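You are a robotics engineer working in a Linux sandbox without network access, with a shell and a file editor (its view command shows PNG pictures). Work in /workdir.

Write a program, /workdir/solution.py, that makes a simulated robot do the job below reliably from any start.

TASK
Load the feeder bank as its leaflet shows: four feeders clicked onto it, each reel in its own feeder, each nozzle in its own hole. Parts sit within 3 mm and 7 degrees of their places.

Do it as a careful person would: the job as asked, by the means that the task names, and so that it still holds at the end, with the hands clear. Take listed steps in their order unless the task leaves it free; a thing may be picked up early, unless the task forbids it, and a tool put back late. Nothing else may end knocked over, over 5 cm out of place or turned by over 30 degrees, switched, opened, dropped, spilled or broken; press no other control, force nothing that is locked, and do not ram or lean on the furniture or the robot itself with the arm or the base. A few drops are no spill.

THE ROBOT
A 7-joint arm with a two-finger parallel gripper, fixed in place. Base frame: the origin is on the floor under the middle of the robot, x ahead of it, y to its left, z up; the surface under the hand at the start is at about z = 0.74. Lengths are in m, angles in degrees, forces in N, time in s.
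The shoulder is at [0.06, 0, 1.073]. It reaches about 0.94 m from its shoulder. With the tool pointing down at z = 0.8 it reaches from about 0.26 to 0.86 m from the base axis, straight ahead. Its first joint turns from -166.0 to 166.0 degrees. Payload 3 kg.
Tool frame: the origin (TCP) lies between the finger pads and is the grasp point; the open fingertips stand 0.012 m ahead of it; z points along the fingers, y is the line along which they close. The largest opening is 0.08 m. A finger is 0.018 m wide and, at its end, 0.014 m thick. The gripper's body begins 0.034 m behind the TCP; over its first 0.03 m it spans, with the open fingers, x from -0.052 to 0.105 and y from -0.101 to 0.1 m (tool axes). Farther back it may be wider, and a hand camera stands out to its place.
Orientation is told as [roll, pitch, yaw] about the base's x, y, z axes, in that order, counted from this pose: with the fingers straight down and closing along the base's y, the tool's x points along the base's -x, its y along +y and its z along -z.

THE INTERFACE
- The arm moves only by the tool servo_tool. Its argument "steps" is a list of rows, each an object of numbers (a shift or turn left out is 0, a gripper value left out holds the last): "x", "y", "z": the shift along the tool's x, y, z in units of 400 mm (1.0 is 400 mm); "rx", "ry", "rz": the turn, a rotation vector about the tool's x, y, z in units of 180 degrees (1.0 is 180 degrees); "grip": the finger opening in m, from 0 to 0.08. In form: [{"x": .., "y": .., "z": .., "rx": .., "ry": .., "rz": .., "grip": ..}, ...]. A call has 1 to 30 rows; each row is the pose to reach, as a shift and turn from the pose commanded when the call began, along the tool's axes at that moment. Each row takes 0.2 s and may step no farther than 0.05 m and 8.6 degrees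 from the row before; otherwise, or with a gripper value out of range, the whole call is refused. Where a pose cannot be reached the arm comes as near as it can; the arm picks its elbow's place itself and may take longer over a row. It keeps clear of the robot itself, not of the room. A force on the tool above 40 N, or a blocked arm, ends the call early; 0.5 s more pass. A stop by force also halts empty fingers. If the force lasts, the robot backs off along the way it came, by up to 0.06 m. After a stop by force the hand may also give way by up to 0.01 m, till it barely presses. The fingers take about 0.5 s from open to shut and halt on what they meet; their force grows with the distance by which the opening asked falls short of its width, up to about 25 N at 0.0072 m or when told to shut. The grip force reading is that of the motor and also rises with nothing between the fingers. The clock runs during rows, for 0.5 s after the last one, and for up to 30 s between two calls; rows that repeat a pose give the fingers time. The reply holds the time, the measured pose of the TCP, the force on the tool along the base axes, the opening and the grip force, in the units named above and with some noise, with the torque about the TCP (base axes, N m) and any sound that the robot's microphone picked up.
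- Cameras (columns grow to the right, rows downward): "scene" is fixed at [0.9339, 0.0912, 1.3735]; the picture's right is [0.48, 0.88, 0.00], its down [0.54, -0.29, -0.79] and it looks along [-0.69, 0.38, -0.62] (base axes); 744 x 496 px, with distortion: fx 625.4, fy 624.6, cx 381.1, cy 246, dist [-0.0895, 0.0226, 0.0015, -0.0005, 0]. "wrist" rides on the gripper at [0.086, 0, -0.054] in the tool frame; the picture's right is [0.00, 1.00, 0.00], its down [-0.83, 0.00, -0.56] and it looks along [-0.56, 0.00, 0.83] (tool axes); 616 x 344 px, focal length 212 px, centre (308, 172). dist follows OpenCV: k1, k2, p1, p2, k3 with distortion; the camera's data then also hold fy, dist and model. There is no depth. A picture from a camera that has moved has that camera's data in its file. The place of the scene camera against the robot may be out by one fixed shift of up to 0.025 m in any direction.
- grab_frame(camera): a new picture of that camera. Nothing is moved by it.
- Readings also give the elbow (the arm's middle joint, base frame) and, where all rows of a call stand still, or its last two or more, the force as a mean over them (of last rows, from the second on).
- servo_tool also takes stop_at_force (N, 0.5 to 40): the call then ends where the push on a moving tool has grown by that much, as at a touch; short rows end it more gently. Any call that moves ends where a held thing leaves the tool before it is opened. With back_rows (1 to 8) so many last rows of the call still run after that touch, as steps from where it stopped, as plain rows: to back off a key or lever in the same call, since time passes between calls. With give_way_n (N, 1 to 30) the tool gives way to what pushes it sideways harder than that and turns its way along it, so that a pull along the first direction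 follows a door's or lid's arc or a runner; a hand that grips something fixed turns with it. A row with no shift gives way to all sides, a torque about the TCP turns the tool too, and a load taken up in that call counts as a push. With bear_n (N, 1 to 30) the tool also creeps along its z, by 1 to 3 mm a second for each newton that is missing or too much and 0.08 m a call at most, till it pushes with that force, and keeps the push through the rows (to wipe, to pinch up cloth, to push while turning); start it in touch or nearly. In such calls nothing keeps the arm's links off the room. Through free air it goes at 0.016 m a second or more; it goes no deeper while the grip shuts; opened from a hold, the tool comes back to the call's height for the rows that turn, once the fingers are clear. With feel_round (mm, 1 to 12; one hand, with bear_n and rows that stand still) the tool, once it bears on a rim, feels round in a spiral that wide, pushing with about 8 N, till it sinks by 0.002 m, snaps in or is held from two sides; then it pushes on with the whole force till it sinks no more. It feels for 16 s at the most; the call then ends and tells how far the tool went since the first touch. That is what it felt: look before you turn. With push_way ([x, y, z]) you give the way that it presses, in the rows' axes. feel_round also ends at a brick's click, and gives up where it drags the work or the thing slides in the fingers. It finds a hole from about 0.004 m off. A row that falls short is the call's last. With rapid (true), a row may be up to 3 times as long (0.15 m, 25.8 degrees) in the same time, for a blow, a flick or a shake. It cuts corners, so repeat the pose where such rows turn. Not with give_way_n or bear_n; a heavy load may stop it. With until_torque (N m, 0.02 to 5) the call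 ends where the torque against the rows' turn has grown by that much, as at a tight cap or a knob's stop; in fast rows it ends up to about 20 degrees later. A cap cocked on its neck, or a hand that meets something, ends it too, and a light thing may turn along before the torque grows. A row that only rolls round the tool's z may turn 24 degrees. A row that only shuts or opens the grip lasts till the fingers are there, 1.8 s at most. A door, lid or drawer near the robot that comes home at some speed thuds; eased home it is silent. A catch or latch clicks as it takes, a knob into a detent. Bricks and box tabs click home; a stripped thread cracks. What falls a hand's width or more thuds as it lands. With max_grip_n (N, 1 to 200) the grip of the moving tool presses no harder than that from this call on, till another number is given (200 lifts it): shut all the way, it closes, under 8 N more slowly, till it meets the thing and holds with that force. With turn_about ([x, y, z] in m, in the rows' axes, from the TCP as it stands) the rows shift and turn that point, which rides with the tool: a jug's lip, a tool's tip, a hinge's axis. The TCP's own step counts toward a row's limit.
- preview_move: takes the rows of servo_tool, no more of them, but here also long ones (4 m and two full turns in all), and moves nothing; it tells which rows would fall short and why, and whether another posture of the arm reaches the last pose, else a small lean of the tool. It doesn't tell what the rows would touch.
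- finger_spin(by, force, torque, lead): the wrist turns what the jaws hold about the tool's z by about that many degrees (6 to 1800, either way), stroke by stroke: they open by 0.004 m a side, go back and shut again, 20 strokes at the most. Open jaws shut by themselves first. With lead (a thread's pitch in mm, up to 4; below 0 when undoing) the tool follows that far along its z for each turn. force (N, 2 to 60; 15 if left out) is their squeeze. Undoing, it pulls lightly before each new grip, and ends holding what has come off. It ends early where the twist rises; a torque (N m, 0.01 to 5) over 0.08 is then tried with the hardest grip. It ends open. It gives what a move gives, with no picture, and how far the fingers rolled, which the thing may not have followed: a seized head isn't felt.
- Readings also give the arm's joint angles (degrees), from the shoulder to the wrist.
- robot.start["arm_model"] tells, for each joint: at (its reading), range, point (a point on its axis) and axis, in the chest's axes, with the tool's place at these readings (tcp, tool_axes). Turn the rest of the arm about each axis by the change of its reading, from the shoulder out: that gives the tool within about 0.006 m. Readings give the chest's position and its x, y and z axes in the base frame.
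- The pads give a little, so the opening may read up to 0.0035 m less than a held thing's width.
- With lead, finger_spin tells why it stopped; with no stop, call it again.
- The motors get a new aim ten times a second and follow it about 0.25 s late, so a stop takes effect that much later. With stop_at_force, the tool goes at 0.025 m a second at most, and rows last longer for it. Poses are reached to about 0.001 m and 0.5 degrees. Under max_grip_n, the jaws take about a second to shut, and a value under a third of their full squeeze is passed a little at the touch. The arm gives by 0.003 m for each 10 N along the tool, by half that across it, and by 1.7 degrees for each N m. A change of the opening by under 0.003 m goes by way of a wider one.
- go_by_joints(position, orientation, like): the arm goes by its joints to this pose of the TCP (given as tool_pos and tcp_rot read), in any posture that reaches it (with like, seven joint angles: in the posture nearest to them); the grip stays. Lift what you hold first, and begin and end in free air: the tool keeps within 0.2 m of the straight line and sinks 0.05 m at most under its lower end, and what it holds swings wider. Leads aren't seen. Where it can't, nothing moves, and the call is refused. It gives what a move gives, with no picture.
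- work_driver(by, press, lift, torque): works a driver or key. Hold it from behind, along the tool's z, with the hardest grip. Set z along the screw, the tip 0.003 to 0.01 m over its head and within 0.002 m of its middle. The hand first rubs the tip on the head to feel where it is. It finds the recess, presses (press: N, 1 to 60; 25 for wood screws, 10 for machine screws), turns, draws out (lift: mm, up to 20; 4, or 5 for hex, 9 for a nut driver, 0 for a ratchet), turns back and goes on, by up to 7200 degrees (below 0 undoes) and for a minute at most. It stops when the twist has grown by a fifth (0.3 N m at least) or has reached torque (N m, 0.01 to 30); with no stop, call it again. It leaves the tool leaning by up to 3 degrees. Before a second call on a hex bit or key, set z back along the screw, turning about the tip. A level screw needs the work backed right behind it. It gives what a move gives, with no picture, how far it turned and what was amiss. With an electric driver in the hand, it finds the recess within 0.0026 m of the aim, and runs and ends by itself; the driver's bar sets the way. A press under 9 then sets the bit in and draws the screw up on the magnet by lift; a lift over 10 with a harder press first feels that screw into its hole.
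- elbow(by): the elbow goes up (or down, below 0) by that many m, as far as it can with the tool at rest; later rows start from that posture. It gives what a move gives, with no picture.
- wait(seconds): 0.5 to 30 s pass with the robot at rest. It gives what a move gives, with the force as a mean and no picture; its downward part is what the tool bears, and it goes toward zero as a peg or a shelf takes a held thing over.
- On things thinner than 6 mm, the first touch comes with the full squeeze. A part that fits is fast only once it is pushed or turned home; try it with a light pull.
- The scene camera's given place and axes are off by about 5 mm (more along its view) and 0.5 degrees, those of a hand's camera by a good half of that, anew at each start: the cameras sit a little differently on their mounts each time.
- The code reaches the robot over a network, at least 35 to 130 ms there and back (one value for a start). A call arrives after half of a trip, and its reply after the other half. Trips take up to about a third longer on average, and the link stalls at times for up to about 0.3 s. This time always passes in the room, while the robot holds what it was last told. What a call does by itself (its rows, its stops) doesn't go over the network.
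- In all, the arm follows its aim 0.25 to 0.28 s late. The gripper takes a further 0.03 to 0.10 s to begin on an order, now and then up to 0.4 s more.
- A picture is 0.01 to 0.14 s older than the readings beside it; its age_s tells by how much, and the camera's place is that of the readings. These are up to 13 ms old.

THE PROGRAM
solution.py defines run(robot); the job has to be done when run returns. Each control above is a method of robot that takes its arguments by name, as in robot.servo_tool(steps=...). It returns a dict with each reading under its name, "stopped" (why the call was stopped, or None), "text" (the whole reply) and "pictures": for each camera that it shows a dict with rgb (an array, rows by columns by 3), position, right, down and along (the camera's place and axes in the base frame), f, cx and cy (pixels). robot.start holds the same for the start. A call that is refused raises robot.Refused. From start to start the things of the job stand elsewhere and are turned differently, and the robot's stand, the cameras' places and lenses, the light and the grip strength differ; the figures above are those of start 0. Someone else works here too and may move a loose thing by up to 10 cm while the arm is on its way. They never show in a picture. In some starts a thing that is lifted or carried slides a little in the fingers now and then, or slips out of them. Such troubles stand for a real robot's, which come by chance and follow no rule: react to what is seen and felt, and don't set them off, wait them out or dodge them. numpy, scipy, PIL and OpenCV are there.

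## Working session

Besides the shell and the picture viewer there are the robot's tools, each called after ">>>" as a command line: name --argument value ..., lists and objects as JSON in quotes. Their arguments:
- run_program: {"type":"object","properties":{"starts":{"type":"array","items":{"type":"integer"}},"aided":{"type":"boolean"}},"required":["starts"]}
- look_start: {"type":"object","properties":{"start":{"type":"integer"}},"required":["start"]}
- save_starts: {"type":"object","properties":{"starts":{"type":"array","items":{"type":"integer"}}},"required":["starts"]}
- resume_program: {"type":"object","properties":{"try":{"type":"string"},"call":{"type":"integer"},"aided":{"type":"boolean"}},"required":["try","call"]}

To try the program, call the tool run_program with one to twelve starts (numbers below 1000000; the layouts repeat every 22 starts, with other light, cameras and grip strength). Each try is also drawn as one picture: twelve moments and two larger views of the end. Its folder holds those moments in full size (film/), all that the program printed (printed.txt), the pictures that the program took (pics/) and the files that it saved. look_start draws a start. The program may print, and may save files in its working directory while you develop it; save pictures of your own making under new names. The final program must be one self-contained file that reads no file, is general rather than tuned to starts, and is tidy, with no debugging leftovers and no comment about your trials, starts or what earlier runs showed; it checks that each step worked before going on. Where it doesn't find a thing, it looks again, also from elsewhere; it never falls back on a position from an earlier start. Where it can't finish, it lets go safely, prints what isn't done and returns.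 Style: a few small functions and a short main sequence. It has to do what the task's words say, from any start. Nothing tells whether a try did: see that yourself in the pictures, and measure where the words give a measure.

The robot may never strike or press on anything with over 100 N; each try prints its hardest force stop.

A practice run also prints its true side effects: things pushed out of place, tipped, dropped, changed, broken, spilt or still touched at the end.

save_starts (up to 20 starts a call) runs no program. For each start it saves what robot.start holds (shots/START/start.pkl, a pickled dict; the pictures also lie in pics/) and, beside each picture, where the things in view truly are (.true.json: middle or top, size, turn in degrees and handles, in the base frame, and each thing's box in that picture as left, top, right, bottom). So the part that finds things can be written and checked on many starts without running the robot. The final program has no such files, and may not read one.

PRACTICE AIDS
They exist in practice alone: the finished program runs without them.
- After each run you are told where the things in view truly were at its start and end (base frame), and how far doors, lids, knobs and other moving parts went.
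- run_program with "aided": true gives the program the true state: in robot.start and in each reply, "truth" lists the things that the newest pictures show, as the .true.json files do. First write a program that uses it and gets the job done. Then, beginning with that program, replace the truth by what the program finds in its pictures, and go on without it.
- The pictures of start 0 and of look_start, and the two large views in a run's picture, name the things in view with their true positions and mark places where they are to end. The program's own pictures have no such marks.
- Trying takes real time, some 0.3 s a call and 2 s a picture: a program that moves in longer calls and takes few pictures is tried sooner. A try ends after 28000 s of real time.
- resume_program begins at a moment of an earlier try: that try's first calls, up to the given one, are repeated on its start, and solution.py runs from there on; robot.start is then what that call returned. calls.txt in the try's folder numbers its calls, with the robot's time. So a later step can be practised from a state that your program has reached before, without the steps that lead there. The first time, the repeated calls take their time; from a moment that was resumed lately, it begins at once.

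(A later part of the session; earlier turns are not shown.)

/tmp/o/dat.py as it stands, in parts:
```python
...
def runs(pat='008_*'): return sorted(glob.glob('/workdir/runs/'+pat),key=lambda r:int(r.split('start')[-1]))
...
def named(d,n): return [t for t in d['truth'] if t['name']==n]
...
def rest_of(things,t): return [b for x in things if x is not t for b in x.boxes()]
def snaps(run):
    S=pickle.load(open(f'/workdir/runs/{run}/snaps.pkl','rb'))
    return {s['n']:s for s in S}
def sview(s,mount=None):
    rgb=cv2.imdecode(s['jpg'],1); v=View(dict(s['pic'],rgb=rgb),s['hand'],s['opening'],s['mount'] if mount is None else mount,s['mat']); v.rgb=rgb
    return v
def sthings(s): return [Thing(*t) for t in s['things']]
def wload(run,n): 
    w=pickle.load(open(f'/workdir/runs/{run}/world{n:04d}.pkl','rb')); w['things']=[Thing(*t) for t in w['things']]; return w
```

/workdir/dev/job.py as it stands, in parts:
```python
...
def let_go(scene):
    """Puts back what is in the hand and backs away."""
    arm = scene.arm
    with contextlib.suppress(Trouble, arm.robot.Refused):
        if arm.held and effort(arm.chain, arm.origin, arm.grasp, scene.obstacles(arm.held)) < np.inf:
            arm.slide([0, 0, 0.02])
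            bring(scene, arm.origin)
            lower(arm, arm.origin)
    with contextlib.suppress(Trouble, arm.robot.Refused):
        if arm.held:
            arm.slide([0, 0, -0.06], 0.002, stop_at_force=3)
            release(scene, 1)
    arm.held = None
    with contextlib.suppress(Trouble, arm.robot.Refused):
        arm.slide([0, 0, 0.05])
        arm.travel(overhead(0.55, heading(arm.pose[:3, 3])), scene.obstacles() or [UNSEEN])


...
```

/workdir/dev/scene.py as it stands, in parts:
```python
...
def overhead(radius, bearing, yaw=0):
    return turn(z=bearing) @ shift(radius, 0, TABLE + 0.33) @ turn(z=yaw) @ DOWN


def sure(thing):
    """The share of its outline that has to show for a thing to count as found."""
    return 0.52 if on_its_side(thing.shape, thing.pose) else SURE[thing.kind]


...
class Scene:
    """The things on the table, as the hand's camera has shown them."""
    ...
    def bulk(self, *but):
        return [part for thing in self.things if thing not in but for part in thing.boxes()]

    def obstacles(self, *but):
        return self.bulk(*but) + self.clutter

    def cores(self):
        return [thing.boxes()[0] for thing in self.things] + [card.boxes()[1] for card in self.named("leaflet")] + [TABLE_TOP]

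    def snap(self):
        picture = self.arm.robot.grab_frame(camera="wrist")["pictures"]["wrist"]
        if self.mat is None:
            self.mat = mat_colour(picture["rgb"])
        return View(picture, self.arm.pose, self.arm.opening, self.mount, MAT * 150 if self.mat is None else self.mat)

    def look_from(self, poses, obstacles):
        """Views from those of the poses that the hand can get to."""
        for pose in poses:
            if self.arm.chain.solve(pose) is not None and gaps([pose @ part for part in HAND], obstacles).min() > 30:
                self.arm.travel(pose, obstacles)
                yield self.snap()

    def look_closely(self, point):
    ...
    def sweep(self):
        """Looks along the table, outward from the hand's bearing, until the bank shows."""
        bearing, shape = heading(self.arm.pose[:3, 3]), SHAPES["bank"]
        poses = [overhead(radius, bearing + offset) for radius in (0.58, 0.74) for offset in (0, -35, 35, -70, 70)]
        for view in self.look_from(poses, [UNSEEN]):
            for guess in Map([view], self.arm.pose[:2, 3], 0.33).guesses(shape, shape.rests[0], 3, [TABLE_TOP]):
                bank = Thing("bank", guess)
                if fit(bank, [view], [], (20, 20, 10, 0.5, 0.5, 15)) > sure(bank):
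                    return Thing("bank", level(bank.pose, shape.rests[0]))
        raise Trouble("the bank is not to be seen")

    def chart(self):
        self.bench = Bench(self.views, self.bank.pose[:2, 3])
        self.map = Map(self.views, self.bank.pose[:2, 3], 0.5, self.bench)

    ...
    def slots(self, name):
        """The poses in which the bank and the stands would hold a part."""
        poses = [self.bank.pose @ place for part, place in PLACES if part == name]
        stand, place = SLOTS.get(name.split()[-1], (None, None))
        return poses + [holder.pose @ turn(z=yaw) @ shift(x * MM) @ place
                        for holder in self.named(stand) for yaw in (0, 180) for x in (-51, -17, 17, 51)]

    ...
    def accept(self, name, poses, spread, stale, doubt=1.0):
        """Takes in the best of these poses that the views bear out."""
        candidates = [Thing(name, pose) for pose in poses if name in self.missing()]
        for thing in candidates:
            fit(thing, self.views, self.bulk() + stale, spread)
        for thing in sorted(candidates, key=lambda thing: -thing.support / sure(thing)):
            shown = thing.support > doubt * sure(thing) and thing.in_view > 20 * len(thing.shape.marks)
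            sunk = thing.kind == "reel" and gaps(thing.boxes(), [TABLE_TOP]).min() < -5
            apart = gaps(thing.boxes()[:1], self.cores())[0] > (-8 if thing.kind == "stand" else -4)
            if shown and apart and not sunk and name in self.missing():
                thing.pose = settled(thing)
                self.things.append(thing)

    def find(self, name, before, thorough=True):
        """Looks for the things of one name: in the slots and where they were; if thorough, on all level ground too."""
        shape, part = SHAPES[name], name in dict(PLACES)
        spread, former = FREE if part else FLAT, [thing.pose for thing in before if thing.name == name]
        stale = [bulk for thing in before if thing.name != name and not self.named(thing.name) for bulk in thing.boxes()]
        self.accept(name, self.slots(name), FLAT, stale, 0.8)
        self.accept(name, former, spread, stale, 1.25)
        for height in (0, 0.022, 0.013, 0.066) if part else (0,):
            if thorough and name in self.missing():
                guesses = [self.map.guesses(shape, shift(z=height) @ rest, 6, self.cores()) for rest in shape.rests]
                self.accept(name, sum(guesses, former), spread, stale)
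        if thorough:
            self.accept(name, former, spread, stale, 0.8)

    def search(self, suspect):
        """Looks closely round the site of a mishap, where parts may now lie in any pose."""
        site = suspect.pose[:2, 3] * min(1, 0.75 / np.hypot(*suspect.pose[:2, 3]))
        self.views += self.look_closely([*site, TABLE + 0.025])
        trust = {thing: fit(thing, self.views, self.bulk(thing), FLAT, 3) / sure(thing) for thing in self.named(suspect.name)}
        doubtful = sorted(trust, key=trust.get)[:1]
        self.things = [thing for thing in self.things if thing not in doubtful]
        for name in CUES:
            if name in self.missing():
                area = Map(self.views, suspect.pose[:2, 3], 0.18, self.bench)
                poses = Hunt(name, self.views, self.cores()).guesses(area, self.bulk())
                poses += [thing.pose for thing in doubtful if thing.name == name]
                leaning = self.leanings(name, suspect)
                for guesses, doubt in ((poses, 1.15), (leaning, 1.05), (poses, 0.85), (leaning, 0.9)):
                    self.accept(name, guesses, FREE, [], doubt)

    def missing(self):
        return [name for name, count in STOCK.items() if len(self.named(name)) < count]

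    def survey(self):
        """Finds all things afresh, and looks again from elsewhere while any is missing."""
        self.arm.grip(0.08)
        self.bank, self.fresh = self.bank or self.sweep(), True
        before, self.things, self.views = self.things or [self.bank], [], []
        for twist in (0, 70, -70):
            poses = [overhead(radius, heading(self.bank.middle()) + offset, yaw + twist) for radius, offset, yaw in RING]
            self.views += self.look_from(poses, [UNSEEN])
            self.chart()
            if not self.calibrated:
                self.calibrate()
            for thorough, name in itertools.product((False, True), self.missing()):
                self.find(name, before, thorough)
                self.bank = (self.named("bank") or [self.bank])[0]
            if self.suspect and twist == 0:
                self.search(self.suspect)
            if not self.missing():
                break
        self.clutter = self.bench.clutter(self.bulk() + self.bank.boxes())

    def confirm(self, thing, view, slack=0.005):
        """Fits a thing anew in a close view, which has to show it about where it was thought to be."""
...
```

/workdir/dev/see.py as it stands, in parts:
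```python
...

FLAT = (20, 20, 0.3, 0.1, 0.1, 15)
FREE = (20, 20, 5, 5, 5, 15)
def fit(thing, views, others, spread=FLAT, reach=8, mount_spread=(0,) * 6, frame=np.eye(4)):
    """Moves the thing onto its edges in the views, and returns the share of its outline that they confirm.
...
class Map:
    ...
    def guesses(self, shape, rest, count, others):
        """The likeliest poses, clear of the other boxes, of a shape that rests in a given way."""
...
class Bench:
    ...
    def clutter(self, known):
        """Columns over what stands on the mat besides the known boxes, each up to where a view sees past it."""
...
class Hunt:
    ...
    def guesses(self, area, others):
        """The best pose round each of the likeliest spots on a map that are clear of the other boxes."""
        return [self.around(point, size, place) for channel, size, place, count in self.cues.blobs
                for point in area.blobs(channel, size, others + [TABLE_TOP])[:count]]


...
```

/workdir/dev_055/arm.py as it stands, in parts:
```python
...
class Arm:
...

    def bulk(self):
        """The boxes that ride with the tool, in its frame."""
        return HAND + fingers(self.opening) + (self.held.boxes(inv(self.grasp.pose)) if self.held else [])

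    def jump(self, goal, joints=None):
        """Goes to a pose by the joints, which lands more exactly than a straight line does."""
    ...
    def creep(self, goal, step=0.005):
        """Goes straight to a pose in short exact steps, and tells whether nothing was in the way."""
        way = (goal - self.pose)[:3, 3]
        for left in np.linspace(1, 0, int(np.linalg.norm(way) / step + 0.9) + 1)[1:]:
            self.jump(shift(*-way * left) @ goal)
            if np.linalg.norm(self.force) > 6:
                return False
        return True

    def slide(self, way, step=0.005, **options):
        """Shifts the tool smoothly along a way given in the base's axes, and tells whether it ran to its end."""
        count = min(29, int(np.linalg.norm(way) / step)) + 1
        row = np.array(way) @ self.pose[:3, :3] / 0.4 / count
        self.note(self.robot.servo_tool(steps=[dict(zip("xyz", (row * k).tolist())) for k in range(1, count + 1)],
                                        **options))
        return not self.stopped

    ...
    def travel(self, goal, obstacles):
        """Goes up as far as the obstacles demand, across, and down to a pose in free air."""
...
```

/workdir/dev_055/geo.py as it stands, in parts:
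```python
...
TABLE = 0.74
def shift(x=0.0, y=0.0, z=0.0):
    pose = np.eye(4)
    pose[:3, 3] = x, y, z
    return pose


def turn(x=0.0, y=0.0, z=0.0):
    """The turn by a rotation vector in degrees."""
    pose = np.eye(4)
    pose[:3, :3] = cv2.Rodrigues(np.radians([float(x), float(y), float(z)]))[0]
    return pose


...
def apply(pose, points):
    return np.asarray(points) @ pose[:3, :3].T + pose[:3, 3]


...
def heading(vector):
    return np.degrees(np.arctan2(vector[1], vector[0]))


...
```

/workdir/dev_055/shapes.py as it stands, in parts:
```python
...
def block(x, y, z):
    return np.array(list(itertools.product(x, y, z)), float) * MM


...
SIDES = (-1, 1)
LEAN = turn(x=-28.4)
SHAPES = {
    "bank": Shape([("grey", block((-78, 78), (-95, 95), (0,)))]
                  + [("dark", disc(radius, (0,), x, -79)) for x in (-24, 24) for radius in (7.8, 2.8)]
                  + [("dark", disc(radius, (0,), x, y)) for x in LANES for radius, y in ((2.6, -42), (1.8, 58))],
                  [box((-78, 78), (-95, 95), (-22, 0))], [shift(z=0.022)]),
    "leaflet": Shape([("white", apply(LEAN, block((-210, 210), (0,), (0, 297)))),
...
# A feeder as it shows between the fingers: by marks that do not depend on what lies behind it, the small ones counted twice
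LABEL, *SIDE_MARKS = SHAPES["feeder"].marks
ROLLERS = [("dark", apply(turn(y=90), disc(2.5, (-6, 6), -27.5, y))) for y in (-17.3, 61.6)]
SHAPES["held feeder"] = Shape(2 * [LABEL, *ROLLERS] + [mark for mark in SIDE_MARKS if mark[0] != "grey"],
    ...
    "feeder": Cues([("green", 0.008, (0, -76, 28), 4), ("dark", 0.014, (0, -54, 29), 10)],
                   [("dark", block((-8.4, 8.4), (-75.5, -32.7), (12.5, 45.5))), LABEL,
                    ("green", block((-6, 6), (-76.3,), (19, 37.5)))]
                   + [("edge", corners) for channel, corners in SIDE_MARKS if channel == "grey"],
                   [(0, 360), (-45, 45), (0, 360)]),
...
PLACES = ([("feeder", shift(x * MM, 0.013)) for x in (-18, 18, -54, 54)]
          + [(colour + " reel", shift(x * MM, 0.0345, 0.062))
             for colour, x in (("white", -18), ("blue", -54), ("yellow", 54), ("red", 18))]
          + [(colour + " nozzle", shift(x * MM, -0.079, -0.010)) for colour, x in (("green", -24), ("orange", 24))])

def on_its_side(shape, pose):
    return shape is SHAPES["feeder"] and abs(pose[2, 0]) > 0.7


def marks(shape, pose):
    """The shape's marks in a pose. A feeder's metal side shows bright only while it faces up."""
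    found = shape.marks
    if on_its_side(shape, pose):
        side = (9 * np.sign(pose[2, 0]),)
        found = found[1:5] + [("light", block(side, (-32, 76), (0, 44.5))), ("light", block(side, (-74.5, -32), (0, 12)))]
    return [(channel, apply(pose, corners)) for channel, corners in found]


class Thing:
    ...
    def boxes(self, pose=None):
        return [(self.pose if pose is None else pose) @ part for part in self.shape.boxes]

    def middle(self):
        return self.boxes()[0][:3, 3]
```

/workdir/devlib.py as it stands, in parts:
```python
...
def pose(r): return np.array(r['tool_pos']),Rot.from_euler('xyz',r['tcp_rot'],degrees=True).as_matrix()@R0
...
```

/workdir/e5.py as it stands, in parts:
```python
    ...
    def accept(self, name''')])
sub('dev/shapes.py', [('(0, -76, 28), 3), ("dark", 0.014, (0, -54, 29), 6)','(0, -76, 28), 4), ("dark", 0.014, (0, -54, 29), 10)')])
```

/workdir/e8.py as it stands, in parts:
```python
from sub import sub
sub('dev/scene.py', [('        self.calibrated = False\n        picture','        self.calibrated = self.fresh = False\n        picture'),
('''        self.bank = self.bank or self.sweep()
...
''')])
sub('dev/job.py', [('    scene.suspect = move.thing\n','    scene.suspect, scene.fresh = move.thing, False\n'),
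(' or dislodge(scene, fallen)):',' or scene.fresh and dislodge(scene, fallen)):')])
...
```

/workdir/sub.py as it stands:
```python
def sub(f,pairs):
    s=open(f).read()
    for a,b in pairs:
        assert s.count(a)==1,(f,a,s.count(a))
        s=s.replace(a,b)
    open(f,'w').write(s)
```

```bash
cd /workdir; cat > t82.py <<'E'
from dat import *
import dat
m0=marks; F=SHAPES['feeder'].marks
LATCH=("green", block((-6, 6), (-76.3,), (19, 37.5))); BODY=("dark", block((-9, 9), (-33, 76), (0, 44.5))); WHOLE=("dark", block((-9, 9), (-75, 76), (0, 44.5))); FOOT=("light",block((-9,9),(-75,),(0,12)))
VAR={'old':F,'latch':F+[LATCH],'hl':F[1:3]+[LATCH],'hlw':F[1:3]+[LATCH,WHOLE],'hlwf':F[1:3]+[LATCH,WHOLE,FOOT],'lhlwf':F[:3]+[LATCH,WHOLE,FOOT]}
def use(v): dat.marks=lambda shape,pose:[(c,apply(pose,p)) for c,p in VAR[v]] if shape is SHAPES['feeder'] and pose[2,1]<-.9 else m0(shape,pose)
sh=SHAPES['feeder']
if sys.argv[1]=='a':
  for run,a,n,x,y,yaw in(('056_start117',615,668,.147,.533,56),('055_start119',430,483,.488,-.104,120),('054_start112',269,310,.31,.346,179)):
    S=snaps(run); w=wload(run,n); sc=Scene.__new__(Scene); sc.views=[sview(s) for k,s in S.items() if a<k<=n][:6]; sc.things=[t for t in w['things'] if t.pose[2,1]>-.9]; sc.bank=sc.named('bank')[0]; sc.chart()
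    for v in VAR:
        use(v); G=sc.map.guesses(sh,sh.rests[0],6,sc.cores()); o=[]
        for P in G+[shift(x,y,TABLE)@turn(z=yaw+k)@sh.rests[0] for k in(0,180)]:
            t=Thing('feeder',P); fit(t,sc.views,sc.bulk(),FREE); o.append(f"{t.support:.2f}"+'*'*int(np.hypot(*(t.middle()[:2]-[x,y]))<.008 and abs((heading(t.pose[:3,0])-yaw+180)%360-180)<5))
        print(run,v,*o)
else:
  R={v:[] for v in VAR}
  for r in runs('05[3-6]_*')+runs('04[89]_*'):
    try: S=snaps(r.split('/')[-1])
    except Exception: continue
    for k,s in S.items():
        T=sthings(s)
        for t in T:
            if t.name=='feeder' and t.pose[2,1]<-.97 and abs(t.middle()[2]-.8155)<.003 and np.linalg.norm(s['hand'][:3,3]-t.middle())<.13:
                tr=[u for u in s['truth'] if u['name']=='tape feeder' and np.linalg.norm(u['centre']-t.middle())<.012]
                if not tr: continue
                V=sview(s)
                for v in VAR:
                    use(v); a=copy.copy(t); fit(a,[V],rest_of(T,t),(3,3,.3,.1,.1,3),5)
                    R[v].append([a.support,*((tr[0]['centre']-apply(a.pose,[0,0,.019]))@a.pose[:3,:3]*1000),(heading(a.pose[:3,0])-tr[0]['yaw']+90)%180-90,s['opening']>.05])
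  for v in VAR:
    for k in(0,1): a=np.array(R[v]); a=a[a[:,5]==k,:5]; print(v,'after put' if k else 'pick',len(a),'min',a[:,0].min().round(2),a.mean(0),a.std(0))
E
OMP_NUM_THREADS=1 python3 t82.py a > v/o0.txt & OMP_NUM_THREADS=1 python3 t82.py b; wait; cat v/o0.txt
```

```text
old pick 35 min 0.41 [ 0.48 -0.02  0.02 -0.2   0.16] [0.04 0.47 0.11 0.54 0.6 ]
old after put 34 min 0.22 [ 0.41 -0.53 -0.06  0.72  0.25] [0.05 2.05 0.07 0.57 1.12]
latch pick 35 min 0.44 [ 0.51 -0.02 -0.   -0.27  0.16] [0.04 0.46 0.11 0.58 0.56]
latch after put 34 min 0.2 [ 0.42 -0.53 -0.05  0.67  0.25] [0.05 2.04 0.07 0.58 1.05]
hl pick 35 min 0.49 [ 0.69 -0.02 -0.03 -0.05  0.17] [0.05 0.47 0.11 0.89 0.66]
hl after put 34 min 0.21 [ 0.67 -0.21 -0.06  0.38  0.3 ] [0.13 2.38 0.08 0.4  0.96]
hlw pick 35 min 0.59 [ 0.7  -0.01 -0.04  1.3   0.17] [0.04 0.46 0.13 1.   0.66]
hlw after put 34 min 0.2 [ 0.58 -0.44 -0.07  0.22  0.31] [0.09 2.03 0.1  0.44 0.9 ]
hlwf pick 35 min 0.57 [ 0.72  0.01 -0.03  1.47  0.14] [0.04 0.46 0.11 0.88 0.61]
hlwf after put 34 min 0.23 [ 0.6  -0.49 -0.06  0.17  0.36] [0.09 1.97 0.1  0.45 1.08]
lhlwf pick 35 min 0.61 [ 0.75  0.01 -0.    0.64  0.11] [0.03 0.46 0.11 0.75 0.55]
lhlwf after put 34 min 0.22 [ 0.56 -0.46 -0.06  0.16  0.38] [0.09 1.98 0.1  0.43 1.08]
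056_start117 old 0.18 0.02 0.19 0.14 0.29 0.19 0.39* 0.22
056_start117 latch 0.17 0.02 0.18 0.13 0.28 0.18 0.42* 0.22
056_start117 hl 0.26 0.71 0.78* 0.00 0.26 0.14 0.78* 0.72
056_start117 hlw 0.72* 0.25 0.20 0.29 0.24 0.20 0.72* 0.46
056_start117 hlwf 0.74* 0.23 0.20 0.31 0.22 0.18 0.74* 0.44
056_start117 lhlwf 0.72* 0.21 0.22 0.17 0.34 0.17 0.72* 0.41
055_start119 old 0.16 0.25 0.15 0.21 0.12 0.14 0.41* 0.31
055_start119 latch 0.15 0.23 0.14 0.19 0.11 0.13 0.44* 0.30
055_start119 hl 0.27 0.24 0.30 0.29 0.26 0.23 0.71* 0.41
055_start119 hlw 0.69* 0.52 0.27 0.26 0.23 0.68* 0.67* 0.52
055_start119 hlwf 0.71* 0.47 0.25 0.25 0.22 0.71* 0.71* 0.50
055_start119 lhlwf 0.70* 0.22 0.25 0.47 0.26 0.22 0.70* 0.48
054_start112 old 0.19 0.16 0.15 0.10 0.14 0.14 0.41* 0.26
054_start112 latch 0.18 0.15 0.14 0.08 0.13 0.13 0.43* 0.25
054_start112 hl 0.27 0.20 0.29 0.30 0.21 0.19 0.74* 0.31
054_start112 hlw 0.34 0.15 0.09 0.13 0.14 0.31 0.62* 0.37
054_start112 hlwf 0.43 0.15 0.12 0.13 0.12 0.29 0.67* 0.38
054_start112 lhlwf 0.61* 0.11 0.10 0.10 0.13 0.24 0.68* 0.37
```

```bash
cd /workdir; cat > t83.py <<'E'
from dat import *
from multiprocessing import Pool
def one(r):
    run=r.split('/')[-1]; S=snaps(run); out=[]
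    for f in sorted(glob.glob(r+'/world*.pkl'))[1:][-3:]:
        n=int(f[-8:-4]); w=wload(run,n); m=[int(re.search(r'SURVEY (\d+)',l)[1]) for l in open(r+'/log.txt') if 'SURVEY' in l and int(l.split()[0])==n][0]
        V=[sview(s) for s in [s for k,s in S.items() if k<=n][-m:][:6]]
        bank=[t for t in w['things'] if t.name=='bank'][0]
        for nm,P in PLACES[8:]:
            there=any(t.name==nm and np.linalg.norm((t.pose-bank.pose@P)[:3,3])<.006 for t in w['things']) or (run=='056_start114' and nm[0]=='g'); O=[b for t in w['things'] if t.name!=nm for b in t.boxes()]; row=[nm[0]=='g',there]
            for sp,reach in((FLAT,8),((1,1,.3,.1,.1,1),3),((.3,.3,.3,.1,.1,1),1.5)):
                a=Thing(nm,bank.pose@P); row.append(fit(a,V,O,sp,reach))
            row.append(max(fit(Thing(nm,bank.pose@P),[v],O,(1,1,.3,.1,.1,1),3) for v in V))
            out.append(row)
    return out
with Pool(2) as p: A=np.array(sum(p.map(one,runs('05[1-6]_*')),[]))
for g in(1,0):
    for th in(1,0):
        a=np.sort(A[(A[:,0]==g)&(A[:,1]==th),2:],0); print('green' if g else 'orange','there' if th else 'empty',len(a),*(a[:6] if th else a[-6:]).T)
E
OMP_NUM_THREADS=1 python3 t83.py
```

```text
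green there 34 [0.22 0.22 0.24 0.33 0.34 0.4 ] [0.22 0.23 0.23 0.34 0.35 0.42] [0.2  0.2  0.25 0.33 0.37 0.42] [0.21 0.23 0.31 0.35 0.46 0.48]
green empty 46 [0.11 0.11 0.11 0.11 0.13 0.14] [0.07 0.07 0.07 0.08 0.08 0.09] [0.07 0.07 0.07 0.08 0.08 0.09] [0.14 0.14 0.14 0.16 0.19 0.24]
orange there 31 [0.53 0.6  0.63 0.66 0.67 0.68] [0.55 0.6  0.65 0.65 0.67 0.67] [0.54 0.59 0.65 0.65 0.65 0.66] [0.57 0.58 0.59 0.59 0.6  0.6 ]
orange empty 49 [0.1  0.12 0.12 0.12 0.12 0.13] [0.08 0.08 0.08 0.09 0.09 0.11] [0.08 0.08 0.09 0.09 0.09 0.11] [0.11 0.12 0.12 0.15 0.15 0.16]
```

```bash
cd /workdir; python3 - <<'E'
from sub import sub
sub('dev/shapes.py',[('''def on_its_side(shape, pose):
    return shape is SHAPES["feeder"] and abs(pose[2, 0]) > 0.7
''','''def on_its_side(shape, pose):
    return shape is SHAPES["feeder"] and abs(pose[2, 0]) > 0.7


def on_end(shape, pose):
    return shape is SHAPES["feeder"] and pose[2, 1] < -0.9
'''),
('''    """The shape's marks in a pose. A feeder's metal side shows bright only while it faces up."""
''','''    """The shape's marks in a pose. A feeder's metal shows bright where it faces up, and dark where it mirrors the mat."""
'''),
('''("light", block(side, (-74.5, -32), (0, 12)))]
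''','''("light", block(side, (-74.5, -32), (0, 12)))]
    elif on_end(shape, pose):
        found = found[:3] + [LATCH, ("dark", block((-9, 9), (-75, 76), (0, 44.5))), ("light", block((-9, 9), (-75,), (0, 12)))]
'''),
('''LABEL, *SIDE_MARKS = SHAPES["feeder"].marks
''','''LABEL, *SIDE_MARKS = SHAPES["feeder"].marks
'''),
('''LEAN = turn(x=-28.4)
''','''LEAN = turn(x=-28.4)
LATCH = ("green", block((-6, 6), (-76.3,), (19, 37.5)))
'''),
('''(12.5, 45.5))), LABEL,
                    ("green", block((-6, 6), (-76.3,), (19, 37.5)))]
''','''(12.5, 45.5))), LABEL, LATCH]
''')])
sub('dev/scene.py',[('return 0.52 if on_its_side(thing.shape, thing.pose) else','return 0.52 if on_its_side(thing.shape, thing.pose) or on_end(thing.shape, thing.pose) else'),
('''                self.arm.travel(pose, obstacles)
                yield self.snap()
''','''                with contextlib.suppress(self.arm.robot.Refused):
                    self.arm.travel(pose, obstacles)
                    yield self.snap()
'''),
('''        bearing, shape = heading(self.arm.pose[:3, 3]), SHAPES["bank"]
''','''        bearing, shape = self.arm.bearing(), SHAPES["bank"]
'''),
('''            if shown and apart and not sunk and name in self.missing():
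''','''            foreign = any(np.linalg.norm(column[:2, 3] - thing.middle()[:2]) < 0.015 for column in self.clutter)
            if shown and apart and not sunk and not foreign and name in self.missing():
'''),
('''        self.accept(name, former, spread, stale, 1.25)
''','''        if name.endswith("nozzle") and any(np.linalg.norm((self.slots(name)[0] - pose)[:3, 3]) < 0.003 for pose in former):
            self.accept(name, self.slots(name), SNUG, stale, 0.42)
        self.accept(name, former, spread, stale, 1.0 if name.endswith("stand") else 1.25)
'''),
('''                guesses = [self.map.guesses(shape, shift(z=height) @ rest, 6, self.cores()) for rest in shape.rests]
''','''                others = self.cores() + self.clutter
                guesses = [self.map.guesses(shape, shift(z=height) @ rest, 6, others) for rest in shape.rests]
'''),
('.guesses(area, self.bulk())','.guesses(area, self.obstacles())'),
('''                break
        self.clutter = self.bench.clutter(self.bulk() + self.bank.boxes())
''','''                self.clutter = self.bench.clutter(self.bulk())
                return
''')])
sub('dev/see.py',[('FLAT = (20','SNUG = (1, 1, 0.3, 0.1, 0.1, 1)\nFLAT = (20')])
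sub('dev/arm.py',[('''    def bulk(self):''','''    def bearing(self):
        """The hand's bearing, kept short of the mast that stands on the robot's base."""
        return np.clip(heading(self.pose[:3, 3]), -80, 80)

    def bulk(self):'''),
('''            self.jump(shift(*-way * left) @ goal)
            if np''','''            try:
                self.jump(shift(*-way * left) @ goal)
            except self.robot.Refused:
                self.slide((goal - self.pose)[:3, 3] - way * left, stop_at_force=8)
            if self.stopped or np''')])
sub('dev/job.py',[('overhead(0.55, heading(arm.pose[:3, 3]))','overhead(0.55, arm.bearing())')])
E
sh build.sh trace.py; awk 'length>130' solution.py | grep -v "^ *_\|_st\|_L(" | head -5; python3 -c "import solution"
```

```text
    key = {"feeder": "tape feeder", "reel": "mini reel", "nozzle": "placer nozzle", "bank": "feeder bank"}.get(thing.kind, thing.name)
                s.r.go_by_joints(position=P[:3, 3].tolist(), orientation=Rotation.from_matrix((P @ DOWN)[:3, :3]).as_euler("xyz", degrees=True).tolist(), like=joints.tolist())
                g = s.r.servo_tool(steps=[dict(zip("xyz", (way * j / 4).tolist()), grip=min(0.08, arm.opening + 0.012)) for j in range(1, 5)])
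    pickle.dump(dict(things=[(t.name, t.pose) for t in scene.things], mat=scene.map.window("mat", 0, 0, 0).copy(), corner=scene.map.corner, clutter=scene.clutter, corners=scene.bench.corners,
    spy = _Spy(robot); _rng = np.random.default_rng(int(sum(robot.start["pictures"]["wrist"]["rgb"][::50, ::50].sum((0, 1)))) if robot.start.get("pictures") else 0)
```

```bash
cd /workdir; python3 - <<'E'
from sub import sub
sub('dev/scene.py',[('''                self.clutter = self.bench.clutter(self.bulk())
''','''                self.clutter = self.clutter if self.suspect else self.bench.clutter(self.bulk())
''')])
E
sh build.sh trace.py; cp -r dev dev_060
```

```text
(no output)
```

>>> run_program --starts '[125,128,130,133,134,137,139,140,141,147]'

```text
start 125: the program ran to its end; ended at 13 s after 49 calls; force stops 0; side effects: none; picture: runs/060_start125/film.png
truly, at the start (base frame, m): feeder bank middle [0.153, 0.629, 0.751], turned -55.0 degrees; mini reel middle [0.327, 0.518, 0.793], turned -45.0 degrees; mini reel middle [0.279, 0.566, 0.793], turned -45.0 degrees; mini reel middle [0.352, 0.494, 0.793], turned -45.0 degrees; mini reel middle [0.303, 0.542, 0.793], turned -45.0 degrees; placer nozzle middle [0.392, 0.45, 0.756], turned 17.0 degrees; placer nozzle middle [0.419, 0.505, 0.756], turned 105.0 degrees; tape feeder middle [0.005, 0.824, 0.772], turned -51.0 degrees; tape feeder middle [0.026, 0.797, 0.772], turned -51.0 degrees; tape feeder middle [0.048, 0.771, 0.772], turned -51.0 degrees; tape feeder middle [0.069, 0.744, 0.772], turned -51.0 degrees
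truly, at the end (base frame, m): feeder bank middle [0.153, 0.629, 0.751], turned -55.0 degrees; mini reel middle [0.327, 0.518, 0.793], turned -45.0 degrees; mini reel middle [0.279, 0.566, 0.793], turned -45.0 degrees; mini reel middle [0.352, 0.494, 0.793], turned -45.0 degrees; mini reel middle [0.303, 0.542, 0.793], turned -45.0 degrees; placer nozzle middle [0.392, 0.45, 0.756], turned 17.0 degrees; placer nozzle middle [0.419, 0.505, 0.756], turned 105.0 degrees; tape feeder middle [0.005, 0.824, 0.772], turned -51.0 degrees; tape feeder middle [0.026, 0.797, 0.772], turned -51.0 degrees; tape feeder middle [0.048, 0.771, 0.772], turned -51.0 degrees; tape feeder middle [0.069, 0.744, 0.772], turned -51.0 degrees
Looking again: the bank is not to be seen.
Looking again: the bank is not to be seen.
Looking again: the bank is not to be seen.
Looking again: the bank is not to be seen.
Not in place: feeder, feeder, feeder, feeder, white reel, blue reel, yellow reel, red reel, green nozzle, orange nozzle.

start 128: the program ran to its end; ended at 766 s after 687 calls; force stops 0; side effects: none; picture: runs/060_start128/film.png
truly, at the start (base frame, m): feeder bank middle [0.256, 0.606, 0.751], turned -43.0 degrees; mini reel middle [0.469, 0.518, 0.793], turned -45.0 degrees; mini reel middle [0.421, 0.566, 0.793], turned -45.0 degrees; mini reel middle [0.493, 0.494, 0.793], turned -45.0 degrees; mini reel middle [0.445, 0.542, 0.793], turned -45.0 degrees; placer nozzle middle [0.321, 0.751, 0.756], turned -176.0 degrees; placer nozzle middle [0.577, 0.445, 0.756], turned 45.0 degrees; tape feeder middle [0.055, 0.79, 0.749], turned -25.0 degrees; tape feeder middle [0.17, 0.785, 0.772], turned -45.0 degrees; tape feeder middle [0.194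, 0.761, 0.772], turned -45.0 degrees; tape feeder middle [0.218, 0.737, 0.772], turned -45.0 degrees; feeder stand middle [0.182, 0.773, 0.746], turned -45.0 degrees
truly, at the end (base frame, m): feeder bank middle [0.256, 0.606, 0.751], turned -43.0 degrees; mini reel middle [0.239, 0.668, 0.824], turned -43.0 degrees; mini reel middle [0.265, 0.643, 0.824], turned -43.0 degrees; mini reel middle [0.291, 0.619, 0.824], turned -43.0 degrees; mini reel middle [0.318, 0.594, 0.824], turned -43.0 degrees; placer nozzle middle [0.185, 0.565, 0.768], turned 137.0 degrees; placer nozzle middle [0.22, 0.533, 0.768], turned 89.0 degrees; tape feeder middle [0.252, 0.628, 0.781], turned -43.0 degrees; tape feeder middle [0.304, 0.579, 0.781], turned -43.0 degrees; tape feeder middle [0.226, 0.653, 0.781], turned -43.0 degrees; tape feeder middle [0.278, 0.603, 0.781], turned -43.0 degrees; reel stand middle [0.435, 0.508, 0.751], turned -45.0 degrees; feeder bank leaflet middle [0.469, 0.802, 0.873], turned -45.0 degrees
Looking again: the feeder is not between the fingers.
The bank is loaded.

start 130: the program ran to its end; ended at 978 s after 809 calls; force stops 0; side effects: none; picture: runs/060_start130/film.png
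truly, at the start (base frame, m): feeder bank middle [0.316, 0.505, 0.751], turned 11.0 degrees; mini reel middle [0.524, 0.595, 0.793], turned -1.0 degrees; mini reel middle [0.456, 0.595, 0.793], turned -1.0 degrees; mini reel middle [0.558, 0.594, 0.793], turned -1.0 degrees; mini reel middle [0.49, 0.595, 0.793], turned -1.0 degrees; placer nozzle middle [0.469, 0.677, 0.756], turned 130.0 degrees; placer nozzle middle [0.605, 0.498, 0.756], turned -94.0 degrees; tape feeder middle [0.076, 0.525, 0.772], turned 5.0 degrees; tape feeder middle [0.109, 0.527, 0.772], turned 5.0 degrees; tape feeder middle [0.143, 0.53, 0.772], turned 5.0 degrees; tape feeder middle [0.12, 0.684, 0.749], turned -158.0 degrees; feeder stand middle [0.126, 0.529, 0.746], turned 5.0 degrees; reel stand middle [0.507, 0.564, 0.751], turned -1.0 degrees
truly, at the end (base frame, m): feeder bank middle [0.315, 0.504, 0.751], turned 11.0 degrees; mini reel middle [0.256, 0.529, 0.824], turned 11.0 degrees; mini reel middle [0.292, 0.534, 0.824], turned 11.0 degrees; mini reel middle [0.327, 0.54, 0.824], turned 11.0 degrees; mini reel middle [0.361, 0.547, 0.824], turned 11.0 degrees; placer nozzle middle [0.308, 0.422, 0.768], turned 145.0 degrees; placer nozzle middle [0.355, 0.431, 0.768], turned 5.0 degrees; tape feeder middle [0.366, 0.528, 0.781], turned 11.0 degrees; tape feeder middle [0.26, 0.507, 0.781], turned 11.0 degrees; tape feeder middle [0.331, 0.521, 0.781], turned 11.0 degrees; tape feeder middle [0.295, 0.514, 0.781], turned 11.0 degrees; reel stand middle [0.506, 0.564, 0.751], turned -1.0 degrees
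Looking again: the feeder is not between the fingers.
Looking again: the feeder is not where it should be.
Looking again: the blue reel is not between the fingers.
Looking again: the way in is blocked.
The bank is loaded.

start 133: the program ran to its end; ended at 699 s after 661 calls; force stops 0; side effects: none; picture: runs/060_start133/film.png
truly, at the start (base frame, m): feeder bank middle [0.612, 0.143, 0.751], turned -42.0 degrees; mini reel middle [0.77, -0.011, 0.793], turned -39.0 degrees; mini reel middle [0.717, 0.031, 0.793], turned -39.0 degrees; mini reel middle [0.797, -0.032, 0.793], turned -39.0 degrees; mini reel middle [0.744, 0.01, 0.793], turned -39.0 degrees; placer nozzle middle [0.859, 0.04, 0.756], turned -168.0 degrees; placer nozzle middle [0.578, -0.054, 0.756], turned 102.0 degrees; tape feeder middle [0.429, 0.314, 0.772], turned -45.0 degrees; tape feeder middle [0.363, 0.16, 0.749], turned -143.0 degrees; tape feeder middle [0.477, 0.266, 0.772], turned -45.0 degrees; tape feeder middle [0.502, 0.03, 0.749], turned -117.0 degrees; feeder stand middle [0.465, 0.278, 0.746], turned -45.0 degrees; feeder bank leaflet middle [0.752, 0.307, 0.873], turned -45.0 degrees
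truly, at the end (base frame, m): feeder bank middle [0.611, 0.144, 0.751], turned -42.0 degrees; mini reel middle [0.594, 0.204, 0.824], turned -42.0 degrees; mini reel middle [0.621, 0.18, 0.824], turned -42.0 degrees; mini reel middle [0.647, 0.156, 0.824], turned -42.0 degrees; mini reel middle [0.674, 0.132, 0.824], turned -43.0 degrees; placer nozzle middle [0.54, 0.101, 0.768], turned 167.0 degrees; placer nozzle middle [0.577, 0.069, 0.768], turned 105.0 degrees; tape feeder middle [0.66, 0.117, 0.781], turned -42.0 degrees; tape feeder middle [0.607, 0.166, 0.781], turned -42.0 degrees; tape feeder middle [0.58, 0.19, 0.781], turned -42.0 degrees; tape feeder middle [0.633, 0.141, 0.781], turned -42.0 degrees; reel stand middle [0.738, -0.025, 0.751], turned -39.0 degrees; feeder bank leaflet middle [0.752, 0.307, 0.873], turned -45.0 degrees
The bank is loaded.

start 134: the program ran to its end; ended at 700 s after 617 calls; force stops 0; side effects: none; picture: runs/060_start134/film.png
truly, at the start (base frame, m): feeder bank middle [0.38, 0.504, 0.751], turned 178.0 degrees; mini reel middle [0.572, 0.466, 0.793], turned -2.0 degrees; mini reel middle [0.504, 0.469, 0.793], turned -2.0 degrees; mini reel middle [0.606, 0.465, 0.793], turned -2.0 degrees; mini reel middle [0.538, 0.468, 0.793], turned -2.0 degrees; placer nozzle middle [0.271, 0.481, 0.756], turned 18.0 degrees; placer nozzle middle [0.68, 0.559, 0.756], turned -74.0 degrees; tape feeder middle [0.124, 0.544, 0.772], turned -5.0 degrees; tape feeder middle [0.208, 0.341, 0.749], turned -64.0 degrees; tape feeder middle [0.192, 0.538, 0.772], turned -5.0 degrees; tape feeder middle [0.225, 0.535, 0.772], turned -5.0 degrees; feeder stand middle [0.175, 0.539, 0.746], turned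 -5.0 degrees; feeder bank leaflet middle [0.365, 0.749, 0.873], turned 0.0 degrees
truly, at the end (base frame, m): feeder bank middle [0.38, 0.504, 0.751], turned 178.0 degrees; mini reel middle [0.433, 0.466, 0.824], turned -2.0 degrees; mini reel middle [0.397, 0.467, 0.824], turned -2.0 degrees; mini reel middle [0.361, 0.468, 0.824], turned -2.0 degrees; mini reel middle [0.325, 0.469, 0.824], turned -1.0 degrees; placer nozzle middle [0.406, 0.583, 0.768], turned -166.0 degrees; placer nozzle middle [0.359, 0.584, 0.768], turned -136.0 degrees; tape feeder middle [0.362, 0.492, 0.781], turned 178.0 degrees; tape feeder middle [0.398, 0.491, 0.781], turned 178.0 degrees; tape feeder middle [0.434, 0.49, 0.781], turned 179.0 degrees; tape feeder middle [0.326, 0.493, 0.781], turned 178.0 degrees; reel stand middle [0.553, 0.436, 0.751], turned -2.0 degrees
The bank is loaded.

start 137: the program ran to its end; ended at 572 s after 539 calls; force stops 0; side effects: none; picture: runs/060_start137/film.png
truly, at the start (base frame, m): feeder bank middle [0.461, 0.489, 0.751], turned -2.0 degrees; mini reel middle [0.666, 0.471, 0.793], turned -4.0 degrees; mini reel middle [0.598, 0.475, 0.793], turned -4.0 degrees; mini reel middle [0.7, 0.468, 0.793], turned -4.0 degrees; mini reel middle [0.632, 0.473, 0.793], turned -4.0 degrees; placer nozzle middle [0.556, 0.305, 0.756], turned -151.0 degrees; placer nozzle middle [0.766, 0.497, 0.756], turned 139.0 degrees; tape feeder middle [0.194, 0.306, 0.749], turned -56.0 degrees; tape feeder middle [0.265, 0.476, 0.772], turned 0.0 degrees; tape feeder middle [0.299, 0.476, 0.772], turned 0.0 degrees; tape feeder middle [0.333, 0.477, 0.772], turned 0.0 degrees; reel stand middle [0.647, 0.44, 0.751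], turned -4.0 degrees; feeder stand middle [0.282, 0.476, 0.746], turned 0.0 degrees
truly, at the end (base frame, m): feeder bank middle [0.461, 0.489, 0.751], turned -2.0 degrees; mini reel middle [0.408, 0.524, 0.824], turned -2.0 degrees; mini reel middle [0.443, 0.523, 0.824], turned -2.0 degrees; mini reel middle [0.48, 0.522, 0.824], turned -2.0 degrees; mini reel middle [0.516, 0.521, 0.824], turned -2.0 degrees; placer nozzle middle [0.435, 0.411, 0.768], turned -107.0 degrees; placer nozzle middle [0.483, 0.409, 0.768], turned -132.0 degrees; tape feeder middle [0.443, 0.503, 0.781], turned -2.0 degrees; tape feeder middle [0.479, 0.502, 0.781], turned -1.0 degrees; tape feeder middle [0.407, 0.504, 0.781], turned -2.0 degrees; tape feeder middle [0.515, 0.501, 0.781], turned -2.0 degrees; reel stand middle [0.647, 0.44, 0.751], turned -4.0 degrees
The bank is loaded.

start 139: the program ran to its end; ended at 557 s after 500 calls; force stops 0; side effects: none; picture: runs/060_start139/film.png
truly, at the start (base frame, m): feeder bank middle [0.384, 0.494, 0.751], turned -38.0 degrees; mini reel middle [0.5, 0.292, 0.793], turned -51.0 degrees; mini reel middle [0.458, 0.345, 0.793], turned -51.0 degrees; mini reel middle [0.521, 0.265, 0.793], turned -51.0 degrees; mini reel middle [0.479, 0.318, 0.793], turned -51.0 degrees; placer nozzle middle [0.227, 0.463, 0.756], turned -125.0 degrees; placer nozzle middle [0.636, 0.358, 0.756], turned 59.0 degrees; tape feeder middle [0.24, 0.676, 0.772], turned -49.0 degrees; tape feeder middle [0.084, 0.57, 0.749], turned 165.0 degrees; tape feeder middle [0.285, 0.625, 0.772], turned -49.0 degrees; tape feeder middle [0.307, 0.599, 0.772], turned -49.0 degrees; reel stand middle [0.465, 0.285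, 0.751], turned -51.0 degrees; feeder stand middle [0.274, 0.637, 0.746], turned -49.0 degrees
truly, at the end (base frame, m): feeder bank middle [0.384, 0.493, 0.751], turned -38.0 degrees; mini reel middle [0.362, 0.553, 0.824], turned -38.0 degrees; mini reel middle [0.391, 0.531, 0.824], turned -38.0 degrees; mini reel middle [0.419, 0.509, 0.824], turned -38.0 degrees; mini reel middle [0.448, 0.486, 0.824], turned -38.0 degrees; placer nozzle middle [0.316, 0.446, 0.768], turned -119.0 degrees; placer nozzle middle [0.355, 0.416, 0.768], turned 52.0 degrees; tape feeder middle [0.406, 0.493, 0.781], turned -38.0 degrees; tape feeder middle [0.378, 0.515, 0.781], turned -38.0 degrees; tape feeder middle [0.35, 0.537, 0.781], turned -38.0 degrees; tape feeder middle [0.435, 0.471, 0.781], turned -38.0 degrees; feeder bank leaflet middle [0.54, 0.66, 0.873], turned -45.0 degrees; reel stand middle [0.465, 0.285, 0.751], turned -51.0 degrees; thumb nut middle [0.77, 0.086, 0.83], turned -45.0 degrees
The bank is loaded.

start 140: the program ran to its end; ended at 579 s after 552 calls; force stops 0; side effects: none; picture: runs/060_start140/film.png
truly, at the start (base frame, m): feeder bank middle [0.599, 0.017, 0.751], turned -36.0 degrees; mini reel middle [0.803, -0.094, 0.793], turned -16.0 degrees; mini reel middle [0.738, -0.075, 0.793], turned -16.0 degrees; mini reel middle [0.836, -0.103, 0.793], turned -16.0 degrees; mini reel middle [0.77, -0.085, 0.793], turned -16.0 degrees; placer nozzle middle [0.823, -0.238, 0.756], turned -63.0 degrees; placer nozzle middle [0.574, -0.146, 0.756], turned -38.0 degrees; tape feeder middle [0.464, 0.208, 0.772], turned -45.0 degrees; tape feeder middle [0.488, 0.184, 0.772], turned -45.0 degrees; tape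 feeder middle [0.399, 0.212, 0.749], turned -40.0 degrees; tape feeder middle [0.536, 0.136, 0.772], turned -45.0 degrees; reel stand middle [0.779, -0.119, 0.751], turned -16.0 degrees
truly, at the end (base frame, m): feeder bank middle [0.598, 0.017, 0.751], turned -36.0 degrees; mini reel middle [0.574, 0.075, 0.824], turned -36.0 degrees; mini reel middle [0.603, 0.054, 0.824], turned -36.0 degrees; mini reel middle [0.633, 0.033, 0.824], turned -36.0 degrees; mini reel middle [0.662, 0.012, 0.824], turned -36.0 degrees; placer nozzle middle [0.533, -0.033, 0.768], turned -51.0 degrees; placer nozzle middle [0.571, -0.061, 0.768], turned -27.0 degrees; tape feeder middle [0.62, 0.017, 0.781], turned -36.0 degrees; tape feeder middle [0.562, 0.059, 0.781], turned -36.0 degrees; tape feeder middle [0.649, -0.004, 0.781], turned -36.0 degrees; tape feeder middle [0.591, 0.038, 0.781], turned -36.0 degrees; reel stand middle [0.778, -0.119, 0.751], turned -16.0 degrees
The bank is loaded.

start 141: the program ran to its end; ended at 863 s after 734 calls; force stops 0; side effects: none; picture: runs/060_start141/film.png
truly, at the start (base frame, m): feeder bank middle [0.619, 0.028, 0.751], turned -43.0 degrees; mini reel middle [0.742, -0.144, 0.793], turned -17.0 degrees; mini reel middle [0.677, -0.125, 0.793], turned -17.0 degrees; mini reel middle [0.774, -0.154, 0.793], turned -17.0 degrees; mini reel middle [0.709, -0.134, 0.793], turned -17.0 degrees; placer nozzle middle [0.879, -0.117, 0.756], turned -152.0 degrees; placer nozzle middle [0.495, -0.034, 0.756], turned 57.0 degrees; tape feeder middle [0.444, 0.242, 0.753], turned -144.0 degrees; tape feeder middle [0.456, 0.161, 0.772], turned -54.0 degrees; tape feeder middle [0.476, 0.134, 0.772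], turned -54.0 degrees; tape feeder middle [0.496, 0.106, 0.772], turned -54.0 degrees; feeder stand middle [0.466, 0.147, 0.746], turned -54.0 degrees; feeder bank leaflet middle [0.749, 0.223, 0.873], turned -42.0 degrees
truly, at the end (base frame, m): feeder bank middle [0.618, 0.028, 0.751], turned -43.0 degrees; mini reel middle [0.601, 0.088, 0.824], turned -43.0 degrees; mini reel middle [0.628, 0.064, 0.824], turned -43.0 degrees; mini reel middle [0.654, 0.039, 0.824], turned -43.0 degrees; mini reel middle [0.681, 0.015, 0.824], turned -43.0 degrees; placer nozzle middle [0.547, -0.014, 0.768], turned -57.0 degrees; placer nozzle middle [0.582, -0.047, 0.768], turned 61.0 degrees; tape feeder middle [0.614, 0.049, 0.781], turned -43.0 degrees; tape feeder middle [0.587, 0.074, 0.781], turned -43.0 degrees; tape feeder middle [0.64, 0.025, 0.781], turned -43.0 degrees; tape feeder middle [0.666, 0.0, 0.781], turned -43.0 degrees; reel stand middle [0.717, -0.169, 0.751], turned -17.0 degrees
Looking again: the feeder is not where it should be.
Looking again: the feeder is not where it should be.
Looking again: the feeder is not between the fingers.
The bank is loaded.

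start 147: the program ran to its end; ended at 1221 s after 948 calls; force stops 1, the hardest at 40 N; side effects: none; picture: runs/060_start147/film.png
truly, at the start (base frame, m): feeder bank middle [0.153, 0.629, 0.751], turned -55.0 degrees; mini reel middle [0.327, 0.518, 0.793], turned -45.0 degrees; mini reel middle [0.279, 0.566, 0.793], turned -45.0 degrees; mini reel middle [0.352, 0.494, 0.793], turned -45.0 degrees; mini reel middle [0.303, 0.542, 0.793], turned -45.0 degrees; placer nozzle middle [0.392, 0.45, 0.756], turned 17.0 degrees; tape feeder middle [0.005, 0.824, 0.772], turned -51.0 degrees; tape feeder middle [0.026, 0.797, 0.772], turned -51.0 degrees; tape feeder middle [0.048, 0.771, 0.772], turned -51.0 degrees; tape feeder middle [0.069, 0.744, 0.772], turned -51.0 degrees; reel stand middle [0.293, 0.508, 0.751], turned -45.0 degrees; feeder bank leaflet middle [0.309, 0.807, 0.873], turned -45.0 degrees; feeder stand middle [0.037, 0.784, 0.746], turned -51.0 degrees
truly, at the end (base frame, m): feeder bank middle [0.152, 0.629, 0.751], turned -55.0 degrees; mini reel middle [0.149, 0.693, 0.824], turned -55.0 degrees; mini reel middle [0.169, 0.662, 0.824], turned -55.0 degrees; mini reel middle [0.19, 0.633, 0.824], turned -55.0 degrees; mini reel middle [0.21, 0.603, 0.824], turned -55.0 degrees; placer nozzle middle [0.073, 0.604, 0.768], turned -85.0 degrees; placer nozzle middle [0.539, 0.073, 0.748], turned -53.0 degrees; tape feeder middle [0.193, 0.592, 0.781], turned -55.0 degrees; tape feeder middle [0.132, 0.681, 0.781], turned -55.0 degrees; tape feeder middle [0.173, 0.622, 0.781], turned -55.0 degrees; tape feeder middle [0.152, 0.651, 0.781], turned -55.0 degrees; reel stand middle [0.293, 0.508, 0.751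], turned -45.0 degrees; feeder bank leaflet middle [0.309, 0.807, 0.873], turned -45.0 degrees; thumb nut middle [0.558, 0.227, 0.83], turned -45.0 degrees
Looking again: the feeder is not between the fingers.
Looking again: the orange nozzle is not between the fingers.
Looking again: the orange nozzle is not where it should be.
Looking again: the fingers have not closed on the orange nozzle.
Looking again: the fingers have not closed on the orange nozzle.
Looking again: no orange nozzle can be taken to its place.
Looking again: no orange nozzle can be taken to its place.
Looking again: no orange nozzle can be taken to its place.
Looking again: no orange nozzle can be taken to its place.
Not in place: orange nozzle.
```

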